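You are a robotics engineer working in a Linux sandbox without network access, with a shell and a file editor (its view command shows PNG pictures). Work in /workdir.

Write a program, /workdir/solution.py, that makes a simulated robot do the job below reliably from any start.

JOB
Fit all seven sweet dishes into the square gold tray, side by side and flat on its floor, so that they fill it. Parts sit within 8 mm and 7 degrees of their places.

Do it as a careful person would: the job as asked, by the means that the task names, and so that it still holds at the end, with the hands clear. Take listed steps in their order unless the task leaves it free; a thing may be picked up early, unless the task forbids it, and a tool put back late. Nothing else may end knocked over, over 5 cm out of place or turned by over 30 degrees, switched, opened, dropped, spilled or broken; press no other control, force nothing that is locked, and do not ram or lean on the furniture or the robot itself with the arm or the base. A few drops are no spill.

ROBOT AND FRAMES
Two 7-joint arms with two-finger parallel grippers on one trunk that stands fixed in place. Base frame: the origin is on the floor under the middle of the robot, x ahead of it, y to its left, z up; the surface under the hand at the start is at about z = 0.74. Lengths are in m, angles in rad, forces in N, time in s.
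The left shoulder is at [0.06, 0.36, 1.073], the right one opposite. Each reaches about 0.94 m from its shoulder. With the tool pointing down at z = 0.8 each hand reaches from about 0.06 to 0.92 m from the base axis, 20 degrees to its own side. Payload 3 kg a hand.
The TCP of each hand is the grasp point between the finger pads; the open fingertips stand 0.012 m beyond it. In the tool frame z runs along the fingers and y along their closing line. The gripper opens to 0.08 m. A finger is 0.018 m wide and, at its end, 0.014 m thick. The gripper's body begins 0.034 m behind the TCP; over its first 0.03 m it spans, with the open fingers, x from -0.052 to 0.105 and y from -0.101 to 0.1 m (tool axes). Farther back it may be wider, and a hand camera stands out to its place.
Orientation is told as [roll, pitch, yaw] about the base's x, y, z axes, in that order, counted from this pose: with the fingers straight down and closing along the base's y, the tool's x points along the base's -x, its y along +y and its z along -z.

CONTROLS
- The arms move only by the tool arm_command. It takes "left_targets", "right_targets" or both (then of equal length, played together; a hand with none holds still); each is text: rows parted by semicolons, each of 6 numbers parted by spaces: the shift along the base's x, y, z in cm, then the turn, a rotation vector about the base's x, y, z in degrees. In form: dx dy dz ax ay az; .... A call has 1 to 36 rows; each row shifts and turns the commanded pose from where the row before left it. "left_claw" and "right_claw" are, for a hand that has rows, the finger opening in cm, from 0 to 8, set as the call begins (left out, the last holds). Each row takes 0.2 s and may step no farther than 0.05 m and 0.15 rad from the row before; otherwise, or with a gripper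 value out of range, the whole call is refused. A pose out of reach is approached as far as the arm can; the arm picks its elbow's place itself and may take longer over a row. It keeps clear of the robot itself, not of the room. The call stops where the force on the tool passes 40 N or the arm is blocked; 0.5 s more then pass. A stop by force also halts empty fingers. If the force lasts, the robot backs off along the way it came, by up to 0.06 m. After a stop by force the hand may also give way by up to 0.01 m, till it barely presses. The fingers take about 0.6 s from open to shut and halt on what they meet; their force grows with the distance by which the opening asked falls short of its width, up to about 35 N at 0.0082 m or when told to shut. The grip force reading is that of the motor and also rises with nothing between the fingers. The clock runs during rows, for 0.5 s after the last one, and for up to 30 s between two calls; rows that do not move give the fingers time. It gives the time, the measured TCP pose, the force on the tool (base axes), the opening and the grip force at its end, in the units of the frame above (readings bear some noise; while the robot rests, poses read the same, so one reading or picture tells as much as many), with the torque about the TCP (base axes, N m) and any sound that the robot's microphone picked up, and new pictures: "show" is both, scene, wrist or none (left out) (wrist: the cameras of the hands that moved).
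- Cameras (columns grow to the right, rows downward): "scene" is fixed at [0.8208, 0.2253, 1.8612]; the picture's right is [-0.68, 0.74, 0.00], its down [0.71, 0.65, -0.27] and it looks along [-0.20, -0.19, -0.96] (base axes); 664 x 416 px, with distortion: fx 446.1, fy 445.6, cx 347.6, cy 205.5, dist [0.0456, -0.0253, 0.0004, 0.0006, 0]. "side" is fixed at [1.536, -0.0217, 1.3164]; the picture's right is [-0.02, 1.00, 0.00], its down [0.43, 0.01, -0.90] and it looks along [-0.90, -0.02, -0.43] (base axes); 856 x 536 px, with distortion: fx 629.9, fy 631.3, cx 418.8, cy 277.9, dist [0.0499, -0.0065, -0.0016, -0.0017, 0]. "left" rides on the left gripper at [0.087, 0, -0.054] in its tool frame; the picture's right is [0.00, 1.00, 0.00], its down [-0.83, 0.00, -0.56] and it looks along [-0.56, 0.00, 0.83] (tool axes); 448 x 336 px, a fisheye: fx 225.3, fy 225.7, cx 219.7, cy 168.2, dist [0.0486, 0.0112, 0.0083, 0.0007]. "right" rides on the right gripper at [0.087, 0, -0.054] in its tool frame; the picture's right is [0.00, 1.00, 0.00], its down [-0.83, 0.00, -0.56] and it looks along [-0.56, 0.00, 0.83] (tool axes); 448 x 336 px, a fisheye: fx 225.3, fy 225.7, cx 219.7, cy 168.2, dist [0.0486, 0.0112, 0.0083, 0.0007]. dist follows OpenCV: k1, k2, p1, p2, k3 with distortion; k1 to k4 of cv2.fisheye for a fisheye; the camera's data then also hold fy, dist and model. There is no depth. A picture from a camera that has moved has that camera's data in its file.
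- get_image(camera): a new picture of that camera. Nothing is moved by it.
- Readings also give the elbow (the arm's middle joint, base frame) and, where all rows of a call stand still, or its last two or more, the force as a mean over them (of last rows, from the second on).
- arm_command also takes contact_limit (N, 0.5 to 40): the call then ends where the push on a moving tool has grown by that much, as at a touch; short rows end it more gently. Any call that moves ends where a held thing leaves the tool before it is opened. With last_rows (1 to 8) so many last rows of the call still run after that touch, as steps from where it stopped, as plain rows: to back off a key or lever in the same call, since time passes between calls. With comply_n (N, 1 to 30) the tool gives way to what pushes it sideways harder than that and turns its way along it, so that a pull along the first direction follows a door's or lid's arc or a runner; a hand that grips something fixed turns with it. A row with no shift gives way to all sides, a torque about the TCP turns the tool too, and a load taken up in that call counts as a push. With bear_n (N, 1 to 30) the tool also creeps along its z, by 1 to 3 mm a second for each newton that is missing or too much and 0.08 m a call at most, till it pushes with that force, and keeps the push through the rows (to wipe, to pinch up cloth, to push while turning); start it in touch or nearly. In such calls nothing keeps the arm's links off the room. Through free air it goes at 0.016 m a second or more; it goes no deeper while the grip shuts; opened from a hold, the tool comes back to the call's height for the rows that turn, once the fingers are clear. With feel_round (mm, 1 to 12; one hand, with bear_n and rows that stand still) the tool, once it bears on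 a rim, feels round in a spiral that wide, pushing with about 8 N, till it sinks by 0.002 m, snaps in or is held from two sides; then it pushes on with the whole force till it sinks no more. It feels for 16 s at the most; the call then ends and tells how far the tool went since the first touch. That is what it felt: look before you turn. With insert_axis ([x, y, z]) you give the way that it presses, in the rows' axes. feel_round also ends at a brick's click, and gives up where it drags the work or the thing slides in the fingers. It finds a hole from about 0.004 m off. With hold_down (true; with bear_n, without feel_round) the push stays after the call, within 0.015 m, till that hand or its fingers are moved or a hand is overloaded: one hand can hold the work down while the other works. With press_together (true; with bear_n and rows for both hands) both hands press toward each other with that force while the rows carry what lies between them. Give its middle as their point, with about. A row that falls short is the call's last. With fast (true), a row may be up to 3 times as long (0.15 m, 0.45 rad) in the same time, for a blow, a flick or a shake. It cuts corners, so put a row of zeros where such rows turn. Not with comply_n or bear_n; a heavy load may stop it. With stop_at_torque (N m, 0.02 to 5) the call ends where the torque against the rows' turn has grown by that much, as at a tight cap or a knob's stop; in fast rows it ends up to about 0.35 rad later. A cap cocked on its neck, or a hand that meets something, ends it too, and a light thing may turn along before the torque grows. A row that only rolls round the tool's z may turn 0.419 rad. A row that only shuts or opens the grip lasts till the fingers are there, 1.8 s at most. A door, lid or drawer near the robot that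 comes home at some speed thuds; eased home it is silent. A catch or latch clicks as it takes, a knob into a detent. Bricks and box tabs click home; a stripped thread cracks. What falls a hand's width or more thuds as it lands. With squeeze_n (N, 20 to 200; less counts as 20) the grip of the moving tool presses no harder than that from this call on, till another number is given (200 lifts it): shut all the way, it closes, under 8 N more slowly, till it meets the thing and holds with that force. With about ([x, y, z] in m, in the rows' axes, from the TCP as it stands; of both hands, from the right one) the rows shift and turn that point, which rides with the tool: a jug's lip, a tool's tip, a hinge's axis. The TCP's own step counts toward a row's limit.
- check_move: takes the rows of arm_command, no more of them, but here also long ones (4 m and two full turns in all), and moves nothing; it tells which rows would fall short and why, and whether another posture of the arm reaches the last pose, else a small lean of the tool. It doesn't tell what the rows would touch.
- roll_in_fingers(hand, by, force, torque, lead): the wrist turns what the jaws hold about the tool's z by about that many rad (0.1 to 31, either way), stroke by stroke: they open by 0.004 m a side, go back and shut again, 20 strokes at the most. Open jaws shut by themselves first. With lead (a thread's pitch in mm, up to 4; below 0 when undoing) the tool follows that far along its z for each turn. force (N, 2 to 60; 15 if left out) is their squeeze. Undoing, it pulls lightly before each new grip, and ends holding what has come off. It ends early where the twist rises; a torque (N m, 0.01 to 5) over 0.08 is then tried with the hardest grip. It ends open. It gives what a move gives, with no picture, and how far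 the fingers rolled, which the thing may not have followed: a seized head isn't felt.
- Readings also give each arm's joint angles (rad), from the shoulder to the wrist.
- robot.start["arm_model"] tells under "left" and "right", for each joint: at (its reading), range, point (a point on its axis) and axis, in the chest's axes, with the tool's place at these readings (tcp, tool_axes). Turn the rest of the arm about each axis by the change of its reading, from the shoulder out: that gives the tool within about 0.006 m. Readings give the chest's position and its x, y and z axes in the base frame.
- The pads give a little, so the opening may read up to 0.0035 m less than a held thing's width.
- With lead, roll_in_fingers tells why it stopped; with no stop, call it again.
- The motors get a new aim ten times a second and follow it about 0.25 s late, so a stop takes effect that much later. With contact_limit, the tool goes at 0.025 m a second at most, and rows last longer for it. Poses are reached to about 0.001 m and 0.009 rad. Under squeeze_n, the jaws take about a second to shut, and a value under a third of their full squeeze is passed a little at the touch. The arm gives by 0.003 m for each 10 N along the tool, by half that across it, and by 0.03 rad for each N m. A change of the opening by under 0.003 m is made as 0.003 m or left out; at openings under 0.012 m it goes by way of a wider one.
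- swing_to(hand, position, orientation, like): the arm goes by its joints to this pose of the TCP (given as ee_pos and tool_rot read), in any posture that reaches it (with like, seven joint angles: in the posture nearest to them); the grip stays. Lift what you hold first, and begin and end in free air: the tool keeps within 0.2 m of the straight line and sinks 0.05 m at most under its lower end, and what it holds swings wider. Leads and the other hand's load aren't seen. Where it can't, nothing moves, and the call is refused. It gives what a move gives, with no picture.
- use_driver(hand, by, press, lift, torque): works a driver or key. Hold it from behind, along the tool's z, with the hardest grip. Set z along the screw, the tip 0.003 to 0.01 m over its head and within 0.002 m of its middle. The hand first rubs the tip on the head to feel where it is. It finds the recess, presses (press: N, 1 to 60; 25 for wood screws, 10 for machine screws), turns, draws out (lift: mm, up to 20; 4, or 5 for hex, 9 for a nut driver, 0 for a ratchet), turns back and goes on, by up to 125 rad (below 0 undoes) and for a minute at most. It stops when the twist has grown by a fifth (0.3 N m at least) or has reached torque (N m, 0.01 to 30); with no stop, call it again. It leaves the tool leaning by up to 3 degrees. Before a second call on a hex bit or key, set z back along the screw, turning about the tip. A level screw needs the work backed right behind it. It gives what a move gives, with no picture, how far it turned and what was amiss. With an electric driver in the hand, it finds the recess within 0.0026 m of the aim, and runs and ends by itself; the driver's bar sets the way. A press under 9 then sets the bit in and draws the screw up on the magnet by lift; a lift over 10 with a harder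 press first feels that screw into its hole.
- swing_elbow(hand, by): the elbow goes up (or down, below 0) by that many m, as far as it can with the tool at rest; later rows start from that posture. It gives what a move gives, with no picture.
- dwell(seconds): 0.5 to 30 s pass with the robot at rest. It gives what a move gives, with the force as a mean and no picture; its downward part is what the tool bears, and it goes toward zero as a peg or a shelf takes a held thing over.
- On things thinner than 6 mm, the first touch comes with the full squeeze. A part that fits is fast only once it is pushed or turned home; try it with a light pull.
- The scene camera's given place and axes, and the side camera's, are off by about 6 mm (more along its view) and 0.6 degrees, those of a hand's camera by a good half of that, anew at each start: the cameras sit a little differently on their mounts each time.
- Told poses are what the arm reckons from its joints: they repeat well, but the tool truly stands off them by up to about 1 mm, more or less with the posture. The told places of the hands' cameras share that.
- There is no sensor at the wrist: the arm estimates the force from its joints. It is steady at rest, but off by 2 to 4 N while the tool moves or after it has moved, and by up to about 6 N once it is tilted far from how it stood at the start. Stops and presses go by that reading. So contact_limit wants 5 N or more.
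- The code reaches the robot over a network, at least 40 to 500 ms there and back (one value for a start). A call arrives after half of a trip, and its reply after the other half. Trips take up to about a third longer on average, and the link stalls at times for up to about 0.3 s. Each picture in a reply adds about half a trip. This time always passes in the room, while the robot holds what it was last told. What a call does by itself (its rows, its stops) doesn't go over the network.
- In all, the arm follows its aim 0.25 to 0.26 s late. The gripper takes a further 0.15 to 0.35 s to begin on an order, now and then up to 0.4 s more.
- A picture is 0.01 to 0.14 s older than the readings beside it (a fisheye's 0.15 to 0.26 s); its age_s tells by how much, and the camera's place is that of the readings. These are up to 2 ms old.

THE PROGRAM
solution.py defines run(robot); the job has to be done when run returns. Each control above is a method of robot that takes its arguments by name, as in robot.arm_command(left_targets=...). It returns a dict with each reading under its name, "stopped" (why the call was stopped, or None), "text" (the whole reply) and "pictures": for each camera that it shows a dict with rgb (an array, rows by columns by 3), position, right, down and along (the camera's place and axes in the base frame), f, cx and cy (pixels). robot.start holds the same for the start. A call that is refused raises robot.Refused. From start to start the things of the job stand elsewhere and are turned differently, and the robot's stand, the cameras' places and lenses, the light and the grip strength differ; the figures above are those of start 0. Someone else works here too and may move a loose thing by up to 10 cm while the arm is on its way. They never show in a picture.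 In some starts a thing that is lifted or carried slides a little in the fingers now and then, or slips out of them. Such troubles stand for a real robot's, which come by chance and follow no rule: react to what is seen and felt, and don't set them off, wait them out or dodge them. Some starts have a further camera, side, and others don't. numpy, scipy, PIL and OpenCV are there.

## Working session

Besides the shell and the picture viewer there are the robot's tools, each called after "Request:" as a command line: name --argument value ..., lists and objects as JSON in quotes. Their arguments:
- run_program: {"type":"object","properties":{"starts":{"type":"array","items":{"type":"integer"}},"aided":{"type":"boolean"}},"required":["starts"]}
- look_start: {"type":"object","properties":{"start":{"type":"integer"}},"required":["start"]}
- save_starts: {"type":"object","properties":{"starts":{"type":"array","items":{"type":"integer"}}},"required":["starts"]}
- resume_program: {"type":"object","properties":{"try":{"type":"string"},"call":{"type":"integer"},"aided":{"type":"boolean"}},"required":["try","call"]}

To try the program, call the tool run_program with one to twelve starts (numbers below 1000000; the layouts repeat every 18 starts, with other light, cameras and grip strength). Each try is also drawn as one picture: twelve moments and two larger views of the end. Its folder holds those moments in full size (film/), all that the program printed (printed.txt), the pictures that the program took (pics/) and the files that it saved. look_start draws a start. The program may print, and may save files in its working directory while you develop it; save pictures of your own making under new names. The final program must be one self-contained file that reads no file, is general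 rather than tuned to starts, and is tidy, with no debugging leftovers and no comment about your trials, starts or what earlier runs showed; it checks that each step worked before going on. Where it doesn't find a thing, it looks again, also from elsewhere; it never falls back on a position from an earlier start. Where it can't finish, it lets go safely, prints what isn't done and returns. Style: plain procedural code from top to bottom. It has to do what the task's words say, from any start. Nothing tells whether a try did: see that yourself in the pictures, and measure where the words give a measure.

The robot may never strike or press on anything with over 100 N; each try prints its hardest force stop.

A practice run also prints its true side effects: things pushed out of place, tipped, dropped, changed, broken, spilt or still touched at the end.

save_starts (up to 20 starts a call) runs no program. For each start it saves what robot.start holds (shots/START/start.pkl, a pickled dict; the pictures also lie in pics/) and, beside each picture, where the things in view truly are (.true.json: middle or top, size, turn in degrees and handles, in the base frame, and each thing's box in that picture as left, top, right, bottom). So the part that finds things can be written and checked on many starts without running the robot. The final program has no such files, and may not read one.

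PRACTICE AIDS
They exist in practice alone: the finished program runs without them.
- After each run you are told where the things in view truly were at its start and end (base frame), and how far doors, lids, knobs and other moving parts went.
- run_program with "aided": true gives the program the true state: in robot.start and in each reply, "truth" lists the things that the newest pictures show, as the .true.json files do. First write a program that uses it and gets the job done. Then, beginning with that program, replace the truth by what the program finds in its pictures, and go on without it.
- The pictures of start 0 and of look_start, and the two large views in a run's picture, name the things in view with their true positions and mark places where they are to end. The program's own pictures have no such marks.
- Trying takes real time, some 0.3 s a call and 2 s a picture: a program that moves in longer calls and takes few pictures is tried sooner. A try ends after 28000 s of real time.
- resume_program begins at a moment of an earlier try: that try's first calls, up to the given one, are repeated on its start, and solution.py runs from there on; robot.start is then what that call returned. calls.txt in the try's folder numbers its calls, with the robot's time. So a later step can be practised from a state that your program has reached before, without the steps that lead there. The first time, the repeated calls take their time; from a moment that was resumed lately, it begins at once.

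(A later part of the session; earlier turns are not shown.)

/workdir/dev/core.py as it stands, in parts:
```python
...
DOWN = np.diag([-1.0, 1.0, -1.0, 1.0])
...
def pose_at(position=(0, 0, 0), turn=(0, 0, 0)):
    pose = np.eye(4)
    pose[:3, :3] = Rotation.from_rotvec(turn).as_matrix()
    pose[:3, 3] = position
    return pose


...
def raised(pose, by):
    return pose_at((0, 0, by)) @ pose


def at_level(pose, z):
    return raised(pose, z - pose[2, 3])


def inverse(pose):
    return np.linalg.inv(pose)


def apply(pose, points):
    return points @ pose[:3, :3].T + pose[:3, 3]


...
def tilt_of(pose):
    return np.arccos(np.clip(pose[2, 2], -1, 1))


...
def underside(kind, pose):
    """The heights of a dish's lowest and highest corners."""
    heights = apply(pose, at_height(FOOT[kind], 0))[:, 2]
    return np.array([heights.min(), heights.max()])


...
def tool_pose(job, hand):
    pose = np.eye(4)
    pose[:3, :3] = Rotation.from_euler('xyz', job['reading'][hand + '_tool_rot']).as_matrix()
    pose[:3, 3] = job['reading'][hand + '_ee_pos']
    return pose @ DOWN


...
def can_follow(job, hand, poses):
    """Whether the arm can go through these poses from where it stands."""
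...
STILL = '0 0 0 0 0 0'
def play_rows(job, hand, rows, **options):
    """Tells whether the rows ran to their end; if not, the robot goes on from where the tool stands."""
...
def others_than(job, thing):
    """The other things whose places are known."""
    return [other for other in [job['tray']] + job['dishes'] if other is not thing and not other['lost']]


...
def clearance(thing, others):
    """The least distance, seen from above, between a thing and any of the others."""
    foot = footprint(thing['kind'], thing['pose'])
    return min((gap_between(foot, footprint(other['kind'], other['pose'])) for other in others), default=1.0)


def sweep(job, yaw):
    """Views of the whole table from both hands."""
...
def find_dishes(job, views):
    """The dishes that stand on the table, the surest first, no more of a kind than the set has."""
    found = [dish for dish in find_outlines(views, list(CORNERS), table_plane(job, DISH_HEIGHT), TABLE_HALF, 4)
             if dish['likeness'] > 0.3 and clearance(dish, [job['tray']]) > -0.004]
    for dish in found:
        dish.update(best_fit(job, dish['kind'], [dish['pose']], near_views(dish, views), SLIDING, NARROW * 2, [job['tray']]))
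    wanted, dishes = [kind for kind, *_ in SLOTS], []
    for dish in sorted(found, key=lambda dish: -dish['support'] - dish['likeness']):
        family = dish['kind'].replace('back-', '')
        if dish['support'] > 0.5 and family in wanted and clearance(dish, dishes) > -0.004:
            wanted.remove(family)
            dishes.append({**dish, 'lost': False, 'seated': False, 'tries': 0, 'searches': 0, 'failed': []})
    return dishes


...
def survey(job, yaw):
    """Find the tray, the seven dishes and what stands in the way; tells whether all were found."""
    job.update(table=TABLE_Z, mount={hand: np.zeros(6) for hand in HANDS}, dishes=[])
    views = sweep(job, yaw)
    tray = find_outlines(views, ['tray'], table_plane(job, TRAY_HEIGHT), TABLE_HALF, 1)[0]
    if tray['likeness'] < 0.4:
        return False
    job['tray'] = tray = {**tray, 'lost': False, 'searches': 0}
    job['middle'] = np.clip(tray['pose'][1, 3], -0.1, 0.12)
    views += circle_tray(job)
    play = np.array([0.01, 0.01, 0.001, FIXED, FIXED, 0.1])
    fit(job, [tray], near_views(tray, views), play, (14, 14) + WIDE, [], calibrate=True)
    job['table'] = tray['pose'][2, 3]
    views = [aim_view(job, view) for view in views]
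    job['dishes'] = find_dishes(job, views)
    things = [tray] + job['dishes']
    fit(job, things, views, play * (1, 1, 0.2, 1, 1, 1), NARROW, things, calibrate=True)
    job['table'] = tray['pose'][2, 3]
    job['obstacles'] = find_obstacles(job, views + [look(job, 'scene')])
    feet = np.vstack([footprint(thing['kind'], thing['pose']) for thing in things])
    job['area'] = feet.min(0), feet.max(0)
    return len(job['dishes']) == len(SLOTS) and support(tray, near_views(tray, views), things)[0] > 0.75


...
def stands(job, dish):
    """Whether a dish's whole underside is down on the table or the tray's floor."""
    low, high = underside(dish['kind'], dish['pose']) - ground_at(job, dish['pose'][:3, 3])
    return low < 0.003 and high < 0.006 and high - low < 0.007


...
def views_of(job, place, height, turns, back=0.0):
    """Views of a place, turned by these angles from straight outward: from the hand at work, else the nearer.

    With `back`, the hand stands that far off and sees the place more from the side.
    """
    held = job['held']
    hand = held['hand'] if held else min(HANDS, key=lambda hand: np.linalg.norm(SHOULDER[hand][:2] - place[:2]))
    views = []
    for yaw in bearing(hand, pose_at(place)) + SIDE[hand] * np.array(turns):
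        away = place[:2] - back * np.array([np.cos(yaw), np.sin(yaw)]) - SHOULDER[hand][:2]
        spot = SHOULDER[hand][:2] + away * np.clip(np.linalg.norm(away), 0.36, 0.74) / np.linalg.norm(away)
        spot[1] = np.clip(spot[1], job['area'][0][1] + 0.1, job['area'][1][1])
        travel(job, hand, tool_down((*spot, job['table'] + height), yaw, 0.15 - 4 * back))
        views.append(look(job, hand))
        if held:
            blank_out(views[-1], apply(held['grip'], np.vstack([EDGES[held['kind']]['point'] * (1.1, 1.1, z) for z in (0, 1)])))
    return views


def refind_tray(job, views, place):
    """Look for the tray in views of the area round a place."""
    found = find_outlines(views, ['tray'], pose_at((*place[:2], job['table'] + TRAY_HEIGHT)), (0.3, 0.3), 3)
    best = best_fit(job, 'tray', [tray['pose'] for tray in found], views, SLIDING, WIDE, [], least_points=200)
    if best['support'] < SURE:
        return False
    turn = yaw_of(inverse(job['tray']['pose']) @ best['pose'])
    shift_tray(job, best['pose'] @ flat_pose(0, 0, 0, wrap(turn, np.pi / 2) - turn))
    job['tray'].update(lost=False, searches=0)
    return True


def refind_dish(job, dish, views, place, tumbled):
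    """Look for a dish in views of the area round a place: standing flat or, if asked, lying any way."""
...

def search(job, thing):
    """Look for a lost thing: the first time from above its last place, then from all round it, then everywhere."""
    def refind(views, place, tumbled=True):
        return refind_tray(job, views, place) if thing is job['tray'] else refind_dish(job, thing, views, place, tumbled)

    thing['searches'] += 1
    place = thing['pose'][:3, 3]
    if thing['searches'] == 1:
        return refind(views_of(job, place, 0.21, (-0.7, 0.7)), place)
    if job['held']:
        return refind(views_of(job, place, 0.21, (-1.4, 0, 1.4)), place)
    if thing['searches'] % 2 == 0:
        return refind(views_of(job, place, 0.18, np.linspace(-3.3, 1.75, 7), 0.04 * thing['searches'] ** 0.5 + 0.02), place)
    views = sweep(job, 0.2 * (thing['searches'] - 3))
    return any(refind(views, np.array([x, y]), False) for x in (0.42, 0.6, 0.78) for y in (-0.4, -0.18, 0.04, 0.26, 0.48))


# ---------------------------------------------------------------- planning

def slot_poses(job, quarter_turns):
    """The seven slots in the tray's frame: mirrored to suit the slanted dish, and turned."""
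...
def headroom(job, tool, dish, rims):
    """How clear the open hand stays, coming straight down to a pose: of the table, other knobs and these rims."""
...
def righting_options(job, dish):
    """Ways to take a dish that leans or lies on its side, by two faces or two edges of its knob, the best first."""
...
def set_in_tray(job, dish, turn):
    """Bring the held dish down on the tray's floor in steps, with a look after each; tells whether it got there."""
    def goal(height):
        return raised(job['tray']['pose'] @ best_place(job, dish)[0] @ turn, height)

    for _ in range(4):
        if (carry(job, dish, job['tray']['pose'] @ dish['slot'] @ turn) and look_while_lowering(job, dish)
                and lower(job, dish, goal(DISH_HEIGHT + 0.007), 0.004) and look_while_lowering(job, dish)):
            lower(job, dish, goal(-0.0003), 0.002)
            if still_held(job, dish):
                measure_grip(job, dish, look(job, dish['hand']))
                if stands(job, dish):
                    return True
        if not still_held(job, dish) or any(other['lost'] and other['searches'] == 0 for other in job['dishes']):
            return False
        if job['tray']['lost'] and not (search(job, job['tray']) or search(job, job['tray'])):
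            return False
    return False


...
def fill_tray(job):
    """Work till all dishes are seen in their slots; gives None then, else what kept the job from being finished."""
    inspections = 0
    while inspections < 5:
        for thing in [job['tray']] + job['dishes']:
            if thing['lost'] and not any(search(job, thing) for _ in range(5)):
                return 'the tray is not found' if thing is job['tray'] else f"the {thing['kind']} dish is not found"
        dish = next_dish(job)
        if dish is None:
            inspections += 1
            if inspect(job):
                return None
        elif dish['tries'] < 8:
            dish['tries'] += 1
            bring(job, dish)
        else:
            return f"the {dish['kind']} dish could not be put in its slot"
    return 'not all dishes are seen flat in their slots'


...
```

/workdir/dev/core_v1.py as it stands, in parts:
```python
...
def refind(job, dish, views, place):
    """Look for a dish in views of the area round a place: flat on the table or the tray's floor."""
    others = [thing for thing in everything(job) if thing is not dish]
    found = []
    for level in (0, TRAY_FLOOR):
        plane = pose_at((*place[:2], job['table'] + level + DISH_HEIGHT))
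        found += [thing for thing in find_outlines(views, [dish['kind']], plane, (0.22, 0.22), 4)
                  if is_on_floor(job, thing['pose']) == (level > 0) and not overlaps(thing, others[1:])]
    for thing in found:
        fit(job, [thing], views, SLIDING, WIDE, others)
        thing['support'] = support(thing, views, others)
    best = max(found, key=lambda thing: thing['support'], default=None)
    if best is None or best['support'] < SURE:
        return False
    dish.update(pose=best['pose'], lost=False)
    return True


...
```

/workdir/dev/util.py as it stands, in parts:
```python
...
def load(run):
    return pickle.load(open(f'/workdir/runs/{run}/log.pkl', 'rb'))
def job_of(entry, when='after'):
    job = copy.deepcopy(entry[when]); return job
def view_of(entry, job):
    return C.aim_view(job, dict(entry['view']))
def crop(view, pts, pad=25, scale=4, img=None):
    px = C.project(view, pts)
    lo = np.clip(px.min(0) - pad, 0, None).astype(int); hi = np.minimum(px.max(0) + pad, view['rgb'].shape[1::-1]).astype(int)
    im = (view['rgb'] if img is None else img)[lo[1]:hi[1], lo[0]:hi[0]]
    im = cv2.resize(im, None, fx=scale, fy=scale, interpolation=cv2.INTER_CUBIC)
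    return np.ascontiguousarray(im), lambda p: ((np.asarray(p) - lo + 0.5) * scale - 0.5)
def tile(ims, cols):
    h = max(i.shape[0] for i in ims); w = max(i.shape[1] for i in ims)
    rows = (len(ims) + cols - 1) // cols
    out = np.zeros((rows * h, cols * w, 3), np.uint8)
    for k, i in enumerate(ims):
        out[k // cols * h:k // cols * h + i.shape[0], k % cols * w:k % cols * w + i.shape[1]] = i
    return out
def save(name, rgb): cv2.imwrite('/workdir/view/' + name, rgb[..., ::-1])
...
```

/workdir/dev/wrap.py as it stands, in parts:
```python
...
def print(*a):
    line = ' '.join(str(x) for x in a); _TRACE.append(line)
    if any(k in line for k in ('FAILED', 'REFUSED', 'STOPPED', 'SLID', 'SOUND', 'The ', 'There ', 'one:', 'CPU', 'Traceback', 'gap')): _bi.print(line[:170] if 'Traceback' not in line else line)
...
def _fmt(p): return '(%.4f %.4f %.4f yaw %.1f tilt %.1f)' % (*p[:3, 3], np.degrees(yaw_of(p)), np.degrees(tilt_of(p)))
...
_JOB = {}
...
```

```bash
cd /workdir/dev && python - <<'E'
s=open('core.py').read()
def rep(a,b,n=1):
    global s
    assert s.count(a)==n,(a,s.count(a))
    s=s.replace(a,b)
a=s.index("def search("); b=s.index("# ---------------------------------------------------------------- planning")
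s=s[:a]+'''def search(job, thing):
    """Look for a lost thing: from above its last place, from all round it, and everywhere; tells whether it is found."""
    def refind(views, place, tumbled=True):
        return refind_tray(job, views, place) if thing is job['tray'] else refind_dish(job, thing, views, place, tumbled)

    place = thing['pose'][:3, 3]
    if refind(views_of(job, place, 0.21, (-0.7, 0.7)), place):
        return True
    if job['held']:
        return refind(views_of(job, place, 0.21, (-1.4, 0, 1.4)), place)
    for back, yaw in ((0.075, 0.0), (0.11, 0.4)):
        if refind(views_of(job, place, 0.18, np.linspace(-3.3, 1.75, 7), back), place):
            return True
        views = sweep(job, yaw)
        if any(refind(views, (x, y), False) for x in (0.42, 0.6, 0.78) for y in (-0.4, -0.18, 0.04, 0.26, 0.48)):
            return True
    return False


'''+s[b:]
rep(", 'tries': 0, 'searches': 0,",", 'tries': 0,")
rep("{**tray, 'lost': False, 'searches': 0}","{**tray, 'lost': False}")
rep("job['tray'].update(lost=False, searches=0)","job['tray']['lost'] = False")
rep("lost=False, searches=0)","lost=False)")
rep("any(other['lost'] and other['searches'] == 0 for other in job['dishes'])","any(other['lost'] for other in job['dishes'])")
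rep("not (search(job, job['tray']) or search(job, job['tray']))","not search(job, job['tray'])")
rep("not any(search(job, thing) for _ in range(5))","not search(job, thing)")
rep("job['area'][0][1] + 0.1, job","job['area'][0][1] + 0.1 + back / 2, job")
open('core.py','w').write(s)
E
cat > hook_tip.py <<'E'

# ---- development only: let a held dish fall, tilted, so that it tumbles
import sys as _sys
_RNG = None
_DROPS = {}
def hook_(job, hand, goal, step, o):
    global _RNG
    if _RNG is None: _RNG = np.random.default_rng(int(abs(job['tray']['pose'][0, 3]) * 1e7)) if job.get('tray') and job['held'] else None
    d = job['held']
    if d is None or _sys._getframe(2).f_code.co_name != 'carry' or _sys._getframe(3).f_code.co_name != 'set_in_tray': return
    start = job['aim'][hand]; way = np.linalg.norm((goal - start)[:2, 3])
    if way < 0.05 or id(d) in _DROPS: return
    _DROPS[id(d)] = 1
    if _RNG.random() > {'small': 0.9, 'large': 0.0, 'medium': 0.3}.get(d['kind'], 0.6): return
    tipped = raised(start, 0.0) @ pose_at(turn=(0, _RNG.uniform(0.9, 1.2) - np.arctan2(inverse(d['grip'])[2, 0], -inverse(d['grip'])[2, 2]) * 0.5, 0))
    tipped = raised(tipped, job['table'] + 0.03 - underside(d['kind'], tipped @ d['grip'])[0])
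    if abs(apply(tipped, np.array([0, 0, -0.2]))[1] - job['middle']) > 0.42 or not can_follow(job, hand, [at_level(tipped, start[2, 3]), tipped]): return
    if headroom(job, tipped, d, others_than(job, d)) < 0.01 or clearance({'kind': d['kind'], 'pose': tipped @ d['grip']}, others_than(job, d)) < 0.0: return
    _move1(job, hand, at_level(tipped, start[2, 3])); _move1(job, hand, tipped)
    play_rows(job, hand, [STILL] * 3, **{hand + '_claw': 4})
    print('The DROP', d['kind'], _fmt(tool_pose(job, hand) @ d['grip']))
    _move1(job, hand, at_level(tipped, start[2, 3] + 0.03))
    _move1(job, hand, raised(start, 0.03))
    play_rows(job, hand, [STILL], **{hand + '_claw': 0})
    _JOB['skip'] = True
_move1 = move
def move(job, hand, goal, step=0.04, **o):
    hook_(job, hand, goal, step, o)
    if _JOB.pop('skip', False): return False
    return _move1(job, hand, goal, step, **o)
E
cd /workdir && cat dev/core.py dev/wrap.py dev/hook_tip.py > solution.py && python -c "import solution" && OMP_NUM_THREADS=1 python - <<'E'
import sys; sys.path.insert(0,'dev')
from t_tumble import *
import core, importlib
cs=pickle.load(open('/workdir/dev/cases_014.pkl','rb'))
for run,k,i,t,es in cs:
    job=job_of(es[0],'before'); d=job['dishes'][i]; views=[view_of(e,job) for e in es][:2]
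    t0=time.process_time()
    ok=core.refind_dish(job,d,views,d['pose'][:3,3],True)
    out=''
    if ok and not core.stands(job,d):
        o=core.righting_options(job,d)
        out=[(r['hand'],r['quarter'],round(r['cost'],1),round(np.degrees(np.arctan2(r['hold'][2, 0], -r['hold'][2, 2]))),round(np.degrees(tilt_of(d['pose']@r['grasp']@DOWN)))) for r in o[:2]], len(o)
    print(run,k,d['kind'],t['tilt'],ok,'%.1f'%np.degrees(tilt_of(d['pose'])),d['seated'],'%.1fs'%(time.process_time()-t0),out)
E
```

```text
The large dish is seen tilted by 6 degrees.
014_start18 16 large 6 True 5.8 False 6.6s ([('left', np.float64(0.0), np.float64(0.2), 5, 4), ('left', np.float64(0.0), np.float64(0.3), 0, 6)], 217)
014_start18 102 slanted 90 False 0.2 False 5.3s 
The large dish is seen tilted by 17 degrees.
014_start19 16 large 16 True 17.0 False 7.4s ([('left', np.float64(3.0), np.float64(0.4), 10, 12), ('left', np.float64(3.0), np.float64(0.4), 15, 12)], 182)
The medium dish is seen tilted by 23 degrees.
014_start20 29 medium 22 True 23.1 False 7.0s ([('right', np.float64(3.0), np.float64(0.6), 15, 15), ('right', np.float64(3.0), np.float64(0.7), 20, 15)], 179)
The slanted dish is seen tilted by 48 degrees.
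014_start20 54 slanted 47 True 47.6 False 6.3s ([], 0)
The square dish is seen tilted by 29 degrees.
014_start20 79 square 29 True 29.4 False 6.7s ([('left', np.float64(1.0), np.float64(1.0), 10, 19), ('left', np.float64(1.0), np.float64(1.1), 5, 24)], 94)
The large dish is seen tilted by 16 degrees.
014_start21 24 large 15 True 15.7 False 5.6s ([('left', np.float64(3.0), np.float64(0.3), 15, 4), ('left', np.float64(3.0), np.float64(0.3), 10, 7)], 204)
The medium dish is seen tilted by 18 degrees.
014_start21 49 medium 18 True 18.3 False 3.9s ([('left', np.float64(0.0), np.float64(1.8), 20, 14), ('left', np.float64(0.0), np.float64(2.2), 15, 12)], 54)
The slanted dish is seen tilted by 40 degrees.
014_start21 95 slanted 39 True 40.2 False 3.3s ([('right', np.float64(1.0), np.float64(1.5), 35, 9), ('left', np.float64(1.0), np.float64(1.6), 35, 9)], 82)
014_start22 34 slanted 90 False 0.2 False 2.8s 
014_start23 31 slanted 66 False 0.0 False 2.8s 
The large dish is seen tilted by 18 degrees.
014_start24 16 large 17 True 17.5 False 3.9s ([('left', np.float64(3.0), np.float64(0.4), 10, 12), ('left', np.float64(3.0), np.float64(0.4), 15, 12)], 109)
The large dish is seen tilted by 5 degrees.
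014_start24 75 large 5 True 5.3 False 3.6s ([('left', np.float64(2.0), np.float64(0.2), 5, 2), ('left', np.float64(2.0), np.float64(0.3), 0, 5)], 219)
The medium dish is seen tilted by 28 degrees.
014_start24 120 medium 28 True 27.5 False 3.4s ([('right', np.float64(3.0), np.float64(0.8), 15, 20), ('right', np.float64(3.0), np.float64(0.9), 20, 19)], 184)
014_start25 49 small 90 False 0.2 False 2.8s 
```

Request:
run_program --starts '[26,27,28,29,30,31]' --aided true

```text
start 26: the program ran to its end; ended at 597 s after 348 calls; force stops 0; side effects: none; picture: runs/016_start26/film.png
truly, at the start (base frame, m): gold sweet tray middle [0.639, -0.004, 0.751], turned -85.0 degrees; large teal dish middle [0.617, 0.211, 0.767], turned -4.0 degrees; large teal dish middle [0.595, -0.21, 0.767], turned 175.0 degrees; cream dish middle [0.449, -0.423, 0.767], turned -119.0 degrees; slanted blue dish middle [0.806, -0.402, 0.767], turned -49.0 degrees; small pink dish middle [0.822, 0.182, 0.767], turned 91.0 degrees; square yellow dish middle [0.522, 0.474, 0.767], turned 123.0 degrees; small pink dish middle [0.442, 0.189, 0.767], turned 118.0 degrees; sweet set carton middle [0.9, 0.42, 0.79], turned -87.0 degrees
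truly, at the end (base frame, m): gold sweet tray middle [0.639, -0.004, 0.751], turned -85.0 degrees; large teal dish middle [0.634, 0.053, 0.775], turned -175.0 degrees; large teal dish middle [0.582, -0.01, 0.775], turned -85.0 degrees; cream dish middle [0.728, -0.079, 0.775], turned -130.0 degrees; slanted blue dish middle [0.619, -0.091, 0.775], turned 5.0 degrees; small pink dish middle [0.641, -0.034, 0.775], turned 6.0 degrees; square yellow dish middle [0.694, 0.0, 0.775], turned 140.0 degrees; small pink dish middle [0.719, 0.059, 0.775], turned 95.0 degrees
The DROP square (0.4996 0.5093 0.8044 yaw 32.8 tilt 66.9)
The square dish slipped out of the fingers.
The DROP small (0.4325 0.2240 0.8066 yaw 118.6 tilt 51.5)
The small dish slipped out of the fingers.
The small dish is seen tilted by 90 degrees.
The DROP small (0.8302 0.1414 0.8108 yaw 90.9 tilt 60.4)
The small dish slipped out of the fingers.
Done: all seven dishes lie flat in the tray, side by side.
CPU 105 s elbow (-0.3901, 155.3)

start 27: the program ran to its end; ended at 533 s after 317 calls; force stops 0; side effects: none; picture: runs/016_start27/film.png
truly, at the start (base frame, m): gold sweet tray middle [0.536, 0.054, 0.751], turned 82.0 degrees; large teal dish middle [0.638, 0.305, 0.767], turned -2.0 degrees; large teal dish middle [0.504, -0.192, 0.767], turned -157.0 degrees; cream dish middle [0.569, -0.377, 0.767], turned 132.0 degrees; slanted blue dish middle [0.772, -0.401, 0.767], turned 178.0 degrees; small pink dish middle [0.747, 0.45, 0.767], turned -9.0 degrees; square yellow dish middle [0.612, 0.452, 0.767], turned 32.0 degrees; small pink dish middle [0.414, 0.466, 0.767], turned 47.0 degrees; sweet set carton middle [0.9, 0.47, 0.79], turned -87.0 degrees
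truly, at the end (base frame, m): gold sweet tray middle [0.536, 0.054, 0.751], turned 82.0 degrees; large teal dish middle [0.543, 0.11, 0.775], turned 172.0 degrees; large teal dish middle [0.48, 0.062, 0.775], turned -97.0 degrees; cream dish middle [0.607, -0.039, 0.775], turned -143.0 degrees; slanted blue dish middle [0.498, -0.026, 0.775], turned 172.0 degrees; small pink dish middle [0.628, 0.098, 0.775], turned 83.0 degrees; square yellow dish middle [0.59, 0.047, 0.775], turned 38.0 degrees; small pink dish middle [0.532, 0.025, 0.775], turned -7.0 degrees
The slanted dish is no longer seen where it was.
The DROP slanted (0.7441 -0.3478 0.7932 yaw 163.7 tilt 60.2)
The slanted dish slipped out of the fingers.
The DROP small (0.3930 0.4860 0.7851 yaw 47.5 tilt 57.9)
The small dish slipped out of the fingers.
The small dish is seen tilted by 90 degrees.
Done: all seven dishes lie flat in the tray, side by side.
CPU 55 s elbow (-0.355, 159.9)

start 28: the program ran to its end; ended at 253 s after 155 calls; force stops 0; side effects: none; picture: runs/016_start28/film.png
truly, at the start (base frame, m): gold sweet tray middle [0.591, -0.061, 0.751], turned -176.0 degrees; large teal dish middle [0.573, 0.146, 0.767], turned -6.0 degrees; large teal dish middle [0.546, -0.289, 0.767], turned 173.0 degrees; cream dish middle [0.446, -0.464, 0.767], turned -165.0 degrees; slanted blue dish middle [0.717, -0.482, 0.767], turned -121.0 degrees; small pink dish middle [0.716, 0.22, 0.767], turned 87.0 degrees; square yellow dish middle [0.677, 0.431, 0.767], turned 145.0 degrees; small pink dish middle [0.554, 0.305, 0.767], turned -41.0 degrees; sweet set carton middle [0.9, 0.37, 0.79], turned -87.0 degrees
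truly, at the end (base frame, m): gold sweet tray middle [0.591, -0.061, 0.751], turned -176.0 degrees; large teal dish middle [0.585, -0.005, 0.775], turned -176.0 degrees; large teal dish middle [0.535, -0.065, 0.775], turned -86.0 degrees; cream dish middle [0.679, -0.137, 0.775], turned -131.0 degrees; slanted blue dish middle [0.752, -0.597, 0.767], turned -73.0 degrees; small pink dish middle [0.716, 0.22, 0.767], turned 87.0 degrees; square yellow dish middle [0.677, 0.431, 0.767], turned 145.0 degrees; small pink dish middle [0.554, 0.305, 0.767], turned -41.0 degrees
The DROP slanted (0.6946 -0.5184 0.8394 yaw 58.7 tilt 68.5)
The slanted dish slipped out of the fingers.
The slanted dish is seen tilted by 90 degrees.
There is no way to take the slanted dish.
There is no way to take the slanted dish.
There is no way to take the slanted dish.
There is no way to take the slanted dish.
There is no way to take the slanted dish.
There is no way to take the slanted dish.
There is no way to take the slanted dish.
Not done: the slanted dish could not be put in its slot. Dishes not in their places: slanted, square, small, small.
CPU 42 s elbow (-0.405, 158.1)

start 29: the program ran to its end; ended at 545 s after 329 calls; force stops 0; side effects: none; picture: runs/016_start29/film.png
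truly, at the start (base frame, m): gold sweet tray middle [0.653, -0.014, 0.751], turned -85.0 degrees; large teal dish middle [0.627, 0.206, 0.767], turned 9.0 degrees; large teal dish middle [0.704, -0.232, 0.767], turned 5.0 degrees; cream dish middle [0.513, -0.398, 0.767], turned 168.0 degrees; slanted blue dish middle [0.716, -0.404, 0.767], turned 40.0 degrees; small pink dish middle [0.855, 0.199, 0.767], turned 76.0 degrees; square yellow dish middle [0.745, 0.429, 0.767], turned 151.0 degrees; small pink dish middle [0.601, 0.343, 0.767], turned 8.0 degrees
truly, at the end (base frame, m): gold sweet tray middle [0.653, -0.014, 0.751], turned -85.0 degrees; large teal dish middle [0.649, 0.043, 0.775], turned -176.0 degrees; large teal dish middle [0.596, -0.018, 0.775], turned -85.0 degrees; cream dish middle [0.741, -0.091, 0.775], turned -131.0 degrees; slanted blue dish middle [0.631, -0.1, 0.775], turned -176.0 degrees; small pink dish middle [0.855, 0.199, 0.767], turned 76.0 degrees; square yellow dish middle [0.708, -0.01, 0.775], turned 139.0 degrees; small pink dish middle [0.631, 0.147, 0.765], turned 41.0 degrees
  move left t 88.2 FAILED err [-0.   0.3 -0.2] 0.01 deg at [0.6301, 0.1897, 0.8656] F [-1.1, 0.6, -1.2] w 0.0 ['stopped in row 3 (left hand): the held thing left the tool
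The large dish slipped out of the fingers.
The DROP slanted (0.6881 -0.4260 0.8293 yaw 40.3 tilt 52.7)
The slanted dish slipped out of the fingers.
  move left t 287.0 FAILED err [-0.4 -0.1 -0.2] 0.09 deg at [0.6021, 0.3352, 0.8656] F [0.3, 0.4, 0.8] w 0.0 ['stopped in row 5 (left hand): the held thing left the tool;
The small dish slipped out of the fingers.
The small dish is no longer seen where it was.
  move left t 326.6 FAILED err [ 0.  -0.9  0.7] 0.29 deg at [0.5809, 0.2467, 0.8664] F [-1.5, -0.7, 1.2] w 0.0 ['stopped in row 10 (left hand): the held thing left the to
The DROP small (0.5671 0.2841 0.7842 yaw 19.7 tilt 57.9)
The small dish slipped out of the fingers.
Not done: the small dish is not found. Dishes not in their places: small, small.
CPU 136 s elbow (-0.381, 224.8)

start 30: the program ran to its end; ended at 409 s after 263 calls; force stops 0; side effects: none; picture: runs/016_start30/film.png
truly, at the start (base frame, m): gold sweet tray middle [0.639, 0.047, 0.751], turned -174.0 degrees; large teal dish middle [0.656, 0.256, 0.767], turned 2.0 degrees; large teal dish middle [0.641, -0.173, 0.767], turned -2.0 degrees; cream dish middle [0.59, -0.362, 0.767], turned 73.0 degrees; slanted blue dish middle [0.874, -0.167, 0.767], turned -131.0 degrees; small pink dish middle [0.799, 0.372, 0.767], turned 102.0 degrees; square yellow dish middle [0.537, 0.52, 0.767], turned -41.0 degrees; small pink dish middle [0.544, 0.362, 0.767], turned -3.0 degrees
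truly, at the end (base frame, m): gold sweet tray middle [0.639, 0.047, 0.751], turned -174.0 degrees; large teal dish middle [0.633, 0.103, 0.775], turned -174.0 degrees; large teal dish middle [0.582, 0.041, 0.775], turned -84.0 degrees; cream dish middle [0.731, -0.026, 0.775], turned -129.0 degrees; slanted blue dish middle [0.619, -0.04, 0.775], turned -174.0 degrees; small pink dish middle [0.718, 0.11, 0.775], turned 96.0 degrees; square yellow dish middle [0.694, 0.052, 0.775], turned -129.0 degrees; small pink dish middle [0.641, 0.018, 0.775], turned 6.0 degrees
The DROP small (0.5453 0.3951 0.7855 yaw -2.6 tilt 65.7)
The small dish slipped out of the fingers.
The small dish is seen tilted by 90 degrees.
    grip small 0.78 n 21 starts 63 d [-5.7  0.  -5. ] [-0.  16.2  0. ] SLID
Done: all seven dishes lie flat in the tray, side by side.
CPU 50 s elbow (-0.3521, 20.6)

start 31: the program ran to its end; ended at 471 s after 268 calls; force stops 1, the hardest at 40 N; side effects: none; picture: runs/016_start31/film.png
truly, at the start (base frame, m): gold sweet tray middle [0.666, -0.023, 0.751], turned -90.0 degrees; large teal dish middle [0.52, 0.18, 0.767], turned -9.0 degrees; large teal dish middle [0.541, -0.281, 0.767], turned 172.0 degrees; cream dish middle [0.637, -0.45, 0.767], turned -139.0 degrees; slanted blue dish middle [0.843, -0.246, 0.767], turned -100.0 degrees; small pink dish middle [0.75, 0.239, 0.767], turned 74.0 degrees; square yellow dish middle [0.69, 0.416, 0.767], turned -92.0 degrees; small pink dish middle [0.52, 0.352, 0.767], turned 114.0 degrees
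truly, at the end (base frame, m): gold sweet tray middle [0.666, -0.023, 0.751], turned -90.0 degrees; large teal dish middle [0.666, 0.036, 0.775], turned -180.0 degrees; large teal dish middle [0.609, -0.022, 0.775], turned -90.0 degrees; cream dish middle [0.749, -0.105, 0.775], turned -135.0 degrees; slanted blue dish middle [0.639, -0.106, 0.775], turned 0.0 degrees; small pink dish middle [0.665, -0.051, 0.775], turned 0.0 degrees; square yellow dish middle [0.721, -0.022, 0.775], turned 135.0 degrees; small pink dish middle [0.751, 0.033, 0.775], turned 90.0 degrees
The DROP small (0.5104 0.3931 0.8119 yaw 113.8 tilt 64.1)
The small dish slipped out of the fingers.
The small dish is seen tilted by 90 degrees.
  REFUSED swing_to it found no way there; nothing moved
  move right t 391.7 FAILED err [  0.9  -0.9 -10.1] 1.80 deg at [0.4902, 0.3315, 0.9048] F [4.7, 0.4, -22.7] w 0.0221 []
  move right t 393.1 FAILED err [  7.1 288.6  -8.1] 76.94 deg at [0.4893, 0.3209, 0.9063] F [-1.1, -3.6, -2.9] w 0.0221 ['stopped in row 2 (right hand): the force on the 
  move right t 394.7 FAILED err [ 1.2  0.  -4.9] 0.66 deg at [0.4905, 0.3209, 0.9099] F [1.6, 0.0, -12.5] w 0.0221 []
  move left t 444.7 FAILED err [ 0.2 -0.2  0.8] 0.27 deg at [0.7592, 0.0337, 0.7937] F [-1.0, 2.9, 2.4] w 0.0159 ["stopped in row 18 (left hand): the force on the tool ch
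Done: all seven dishes lie flat in the tray, side by side.
CPU 46 s elbow (-0.3729, 173.2)
```

```bash
cd /workdir/runs && for s in 26 27 30 31; do echo == $s; awk '/seen tilted/{p=1} p{print; if(/^bring/){n++; if(n>=1){exit}}}' 016_start$s/trace.txt | cut -c1-215; done; grep -A12 "put_down" 016_start31/trace.txt | tail -9 | cut -c1-200;  grep -B6 -A8 "t 444.7" 016_start31/trace.txt | cut -c1-200
```

```text
== 26
The small dish is seen tilted by 90 degrees.
search 60.9s small True (0.4161 0.2524 0.7568 yaw -0.1 tilt 90.4) sup 0.98
choose_grasp 0.0s small options 7 left q 1.0 cost 6.5 pitch 70 lean 20 spin -77
  look 68 pick left t 459.7
    confirm small True 1.00 n 83 d [-0.6 -0.8  0.5] 0.2
  move left t 463.0 ok err [-0.4 -0.1 -0.2] 0.21 deg at [0.4472, 0.2859, 0.7595] F [0.5, -1.2, 2.9] w 0.0319 
  look 69 put_down left t 470.3
    grip small 1.00 n 21 starts 1 d [ 0.2  0.1 -0.9] [ 0.1 -0.1 -0.1] 
  move left t 481.5 ok err [ 0.1  0.3 -0.3] 0.26 deg at [0.5625, 0.1718, 0.7892] F [-1.9, -0.1, 1.4] w 0.0157 
put_down 0.3s small
  look 70 let_go left t 484.1
    confirm small True 1.00 n 59 d [-1.3 -1.1 -0. ] 1.2
    confirm medium True 0.73 n 83 d [-0.3 -0.6  0. ] 0.1
bring 1.2s === small seated False lost False (0.5436 0.1706 0.7398 yaw 91.2 tilt 0.0)
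== 27
The small dish is seen tilted by 90 degrees.
search 12.5s small True (0.3995 0.4802 0.7571 yaw -160.4 tilt 90.3) sup 0.94
choose_grasp 0.0s small options 2 left q 3.0 cost 9.1 pitch -55 lean 35 spin -11
  look 56 pick left t 382.8
    confirm small None 0.00 n 0 d [0. 0. 0.] 0.0
  move left t 386.3 ok err [ 0.1 -0.3  0.4] 0.31 deg at [0.4344, 0.4473, 0.7598] F [1.2, 2.2, 1.3] w 0.0319 
  look 57 put_down left t 393.6
    grip small 0.23 n 22 starts 63 d [0. 0. 0.] [ 0.  0. -0.] 
  move left t 406.2 ok err [-0.2 -0.4  0. ] 0.37 deg at [0.552, 0.1917, 0.792] F [1.1, 0.3, 0.4] w 0.0157 
put_down 1.4s small
  look 58 let_go left t 408.9
    confirm small False 0.28 n 107 d [0. 0. 0.] 0.0
    tray shift [-0.4 -1.2]
bring 1.9s === small seated False lost True (0.5521 0.2107 0.7403 yaw 0.4 tilt 0.0)
== 30
The small dish is seen tilted by 90 degrees.
search 13.5s small True (0.5450 0.3802 0.7574 yaw 121.8 tilt 90.2) sup 0.99
choose_grasp 0.0s small options 7 left q 1.0 cost 7.0 pitch 70 lean 20 spin 135
  look 55 pick left t 331.6
    confirm small True 1.00 n 81 d [-0.   1.   0.1] -0.1
  move left t 334.9 ok err [-0.1 -0.2  0. ] 0.23 deg at [0.5422, 0.3341, 0.7597] F [-0.3, 0.0, -0.1] w 0.0319 
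  look 56 put_down left t 340.8
    grip small 0.78 n 21 starts 63 d [-5.7  0.  -5. ] [-0.  16.2  0. ] SLID
  move left t 354.2 ok err [-0.1  0.2  0.5] 0.32 deg at [0.5651, 0.1903, 0.7901] F [-1.8, 0.8, -2.1] w 0.0158 
put_down 2.3s small
  look 57 let_go left t 356.5
    confirm small False 0.21 n 59 d [0. 0. 0.] 0.0
bring 2.9s === small seated False lost True (0.5650 0.2012 0.7398 yaw 0.1 tilt 0.0)
== 31
The small dish is seen tilted by 90 degrees.
search 12.6s small True (0.4917 0.3790 0.7643 yaw 87.5 tilt 89.7) sup 0.98
choose_grasp 0.0s small options 11 right q 3.5 cost 6.8 pitch 65 lean 25 spin -16
  REFUSED swing_to it found no way there; nothing moved
  look 55 pick right t 384.3
    confirm small True 0.90 n 90 d [0.2 0.6 0.8] -0.3
  move right t 388.1 ok err [-0.1  0.1  0.3] 0.37 deg at [0.4892, 0.3325, 0.7684] F [-0.8, -1.6, -2.3] w 0.0319 
  move right t 391.7 FAILED err [  0.9  -0.9 -10.1] 1.80 deg at [0.4902, 0.3315, 0.9048] F [4.7, 0.4, -22.7] w 0.0221 []
  move right t 393.1 FAILED err [  7.1 288.6  -8.1] 76.94 deg at [0.4893, 0.3209, 0.9063] F [-1.1, -3.6, -2.9] w 0.0221 ['stopped in row 2 (right hand): the force on the tool passed its limit at 40 N (the readings a
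  move right t 394.7 FAILED err [ 1.2  0.  -4.9] 0.66 deg at [0.4905, 0.3209, 0.9099] F [1.6, 0.0, -12.5] w 0.0221 []
  look 56 put_down right t 398.9
    grip small 1.00 n 35 starts 1 d [-0.4 -0.  -0.3] [-0.  -0.3 -0. ] 
  move right t 410.8 ok err [ 0.1 -0.4  0.1] 0.17 deg at [0.4818, -0.1287, 0.7938] F [0.1, -0.6, 0.7] w 0.0221 
put_down 0.3s small
  look 57 let_go right t 413.6
    confirm small True 1.00 n 59 d [ 1.5  0.7 -0. ] 2.3
bring 1.0s === small seated False lost False (0.4929 -0.1185 0.7401 yaw 90.5 tilt 0.0)
choose_grasp 0.0s small options 22 left q 2.0 cost 0.4 pitch 0 lean 0 spin 3
  look 58 pick left t 423.6
    confirm small True 1.00 n 95 d [ 0.3 -0.2 -0. ] -0.2
  move left t 427.3 ok err [-0.1  0.1 -0.4] 0.17 deg at [0.4931, -0.1186, 0.7857] F [-0.7, 2.4, -0.2] w 0.0319 
  look 59 look_while_lowering left t 433.1
    grip small 1.00 n 57 starts 1 d [ 0.3  0.3 -1.3] [-0.2 -0.1  0.1] 
  move left t 438.5 ok err [0.2 0.1 0.4] 0.28 deg at [0.7592, 0.0337, 0.8248] F [-1.3, -0.1, 0.4] w 0.0159 
  look 60 look_while_lowering left t 438.5
    grip small 1.00 n 57 starts 1 d [-0.1 -0.   0.8] [ 0.1 -0.2 -0.1] 
  move left t 427.3 ok err [-0.1  0.1 -0.4] 0.17 deg at [0.4931, -0.1186, 0.7857] F [-0.7, 2.4, -0.2] w 0.0319 
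  look 59 look_while_lowering left t 433.1
    grip small 1.00 n 57 starts 1 d [ 0.3  0.3 -1.3] [-0.2 -0.1  0.1] 
  move left t 438.5 ok err [0.2 0.1 0.4] 0.28 deg at [0.7592, 0.0337, 0.8248] F [-1.3, -0.1, 0.4] w 0.0159 
  look 60 look_while_lowering left t 438.5
    grip small 1.00 n 57 starts 1 d [-0.1 -0.   0.8] [ 0.1 -0.2 -0.1] 
  move left t 444.7 FAILED err [ 0.2 -0.2  0.8] 0.27 deg at [0.7592, 0.0337, 0.7937] F [-1.0, 2.9, 2.4] w 0.0159 ["stopped in row 18 (left hand): the force on the tool changed by as much as was asked;
  look 61 set_in_tray left t 444.7
    grip small 1.00 n 46 starts 1 d [-0.2 -0.   0.3] [ 0.  -0.1 -0. ] 
stands 0.0s True [-0.1  0.5]
  look 62 let_go left t 448.0
    confirm small True 1.00 n 69 d [ 0.2  0.5 -0. ] 0.2
bring 1.2s === small seated True lost False (0.7599 0.0339 0.7481 yaw 90.2 tilt 0.0)
  look 63 views_of right t 458.3
  look 64 views_of right t 462.5
  look 65 views_of right t 466.6
```

View /workdir/runs/016_start31/film.png

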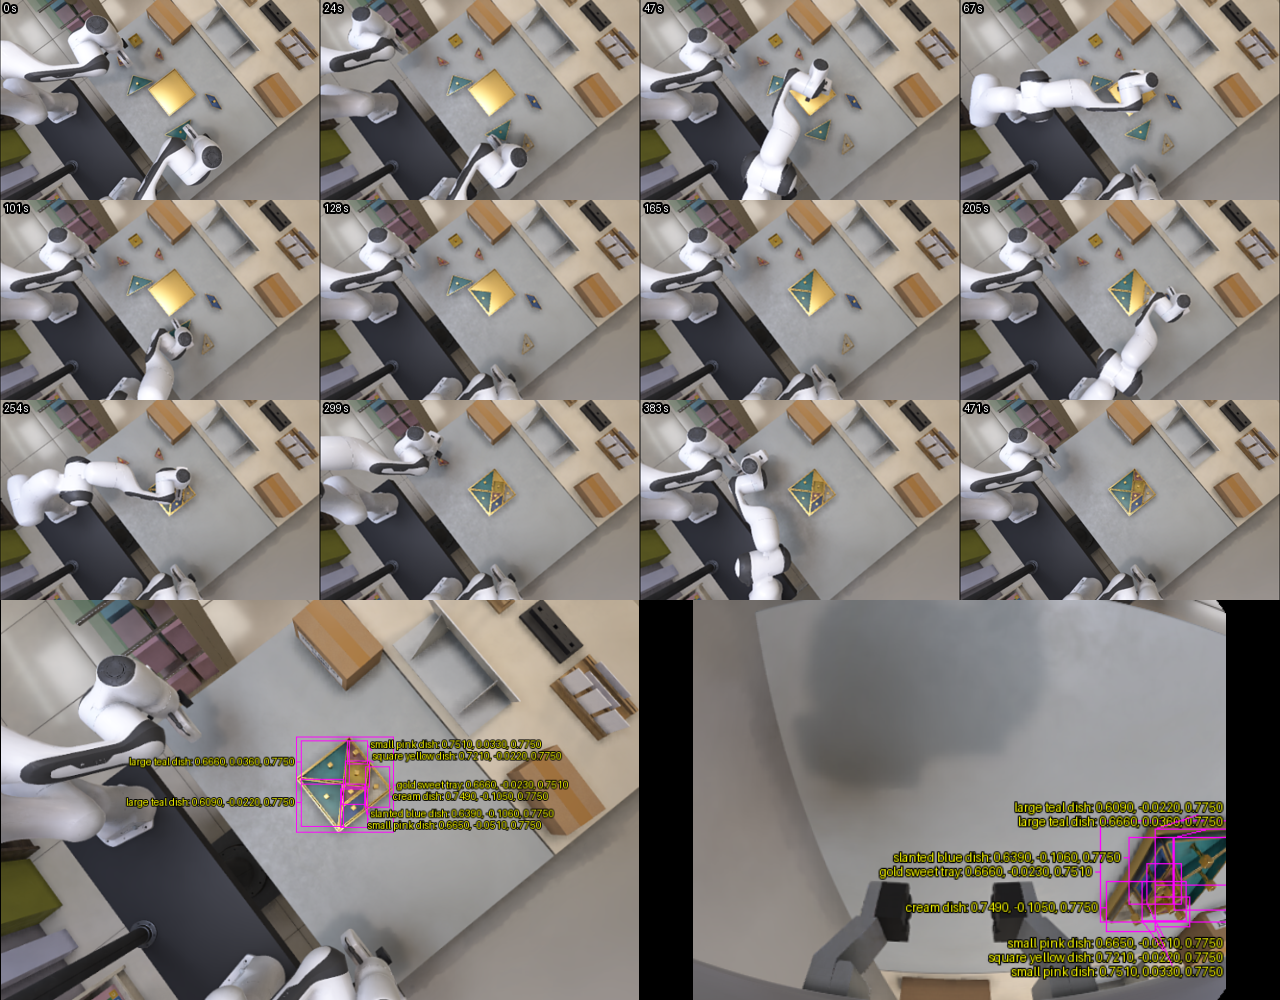

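```bash
cd /workdir/dev && cat > t_ring.py <<'E'
from util import *
from core import *
import glob, os, time
cv2.setNumThreads(1)
WORD={'large':'large','medium':'cream','slanted':'slanted','back-slanted':'slanted','square':'square','small':'small'}
def rings(prefix):
    for run in sorted(os.path.basename(p) for p in glob.glob('/workdir/runs/%s_*'%prefix)):
        L=load(run); k=0
        while k<len(L):
            m=k
            while m<len(L) and L[m]['who']=='views_of' and any(d['lost'] for d in L[m]['before']['dishes']): m+=1
            if m-k>=7:
                es=L[m-7:m]; i=[i for i,d in enumerate(es[0]['before']['dishes']) if d['lost']][0]
                ts=[t for e in es for t in e['truth'] if WORD[es[0]['before']['dishes'][i]['kind']] in t['name'] and t['tilt']>2]
                yield run,m-7,i,(ts[0] if ts else None),es
            k=max(m,k+1)
if __name__=='__main__':
    cs=list(rings(sys.argv[1])); pickle.dump(cs,open('rings_%s.pkl'%sys.argv[1],'wb'))
    ims=[]
    for run,k,i,t,es in cs:
        job=job_of(es[0],'before'); d=job['dishes'][i]
        print(run,k,d['kind'],np.round(d['pose'][:3,3],3),t and (np.round(t['centre'],3),t['tilt']))
        if t and run[-2:] in sys.argv[2:]:
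            for e in es:
                v=view_of(e,job); im,_=crop(v,np.array(t['centre'])[None],45,2); ims.append(im)
    if ims: save('a.png',tile(ims,7))
E
python t_ring.py 016 26 29
```

```text
016_start26 46 small [0.45  0.192 0.85 ] (array([0.435, 0.272, 0.765]), 90)
016_start26 61 small [0.45  0.192 0.85 ] (array([0.435, 0.272, 0.765]), 90)
016_start27 49 small [0.421 0.46  0.851] (array([0.419, 0.462, 0.765]), 90)
016_start28 33 slanted [ 0.717 -0.483  0.85 ] (array([ 0.752, -0.597,  0.767]), 90)
016_start29 55 small [0.581 0.248 0.85 ] (array([0.631, 0.147, 0.765]), 90)
016_start29 70 small [0.581 0.248 0.85 ] (array([0.631, 0.147, 0.765]), 90)
016_start30 48 small [0.545 0.353 0.85 ] (array([0.544, 0.354, 0.765]), 90)
016_start31 48 small [0.528 0.355 0.85 ] (array([0.485, 0.352, 0.759]), 90)
```

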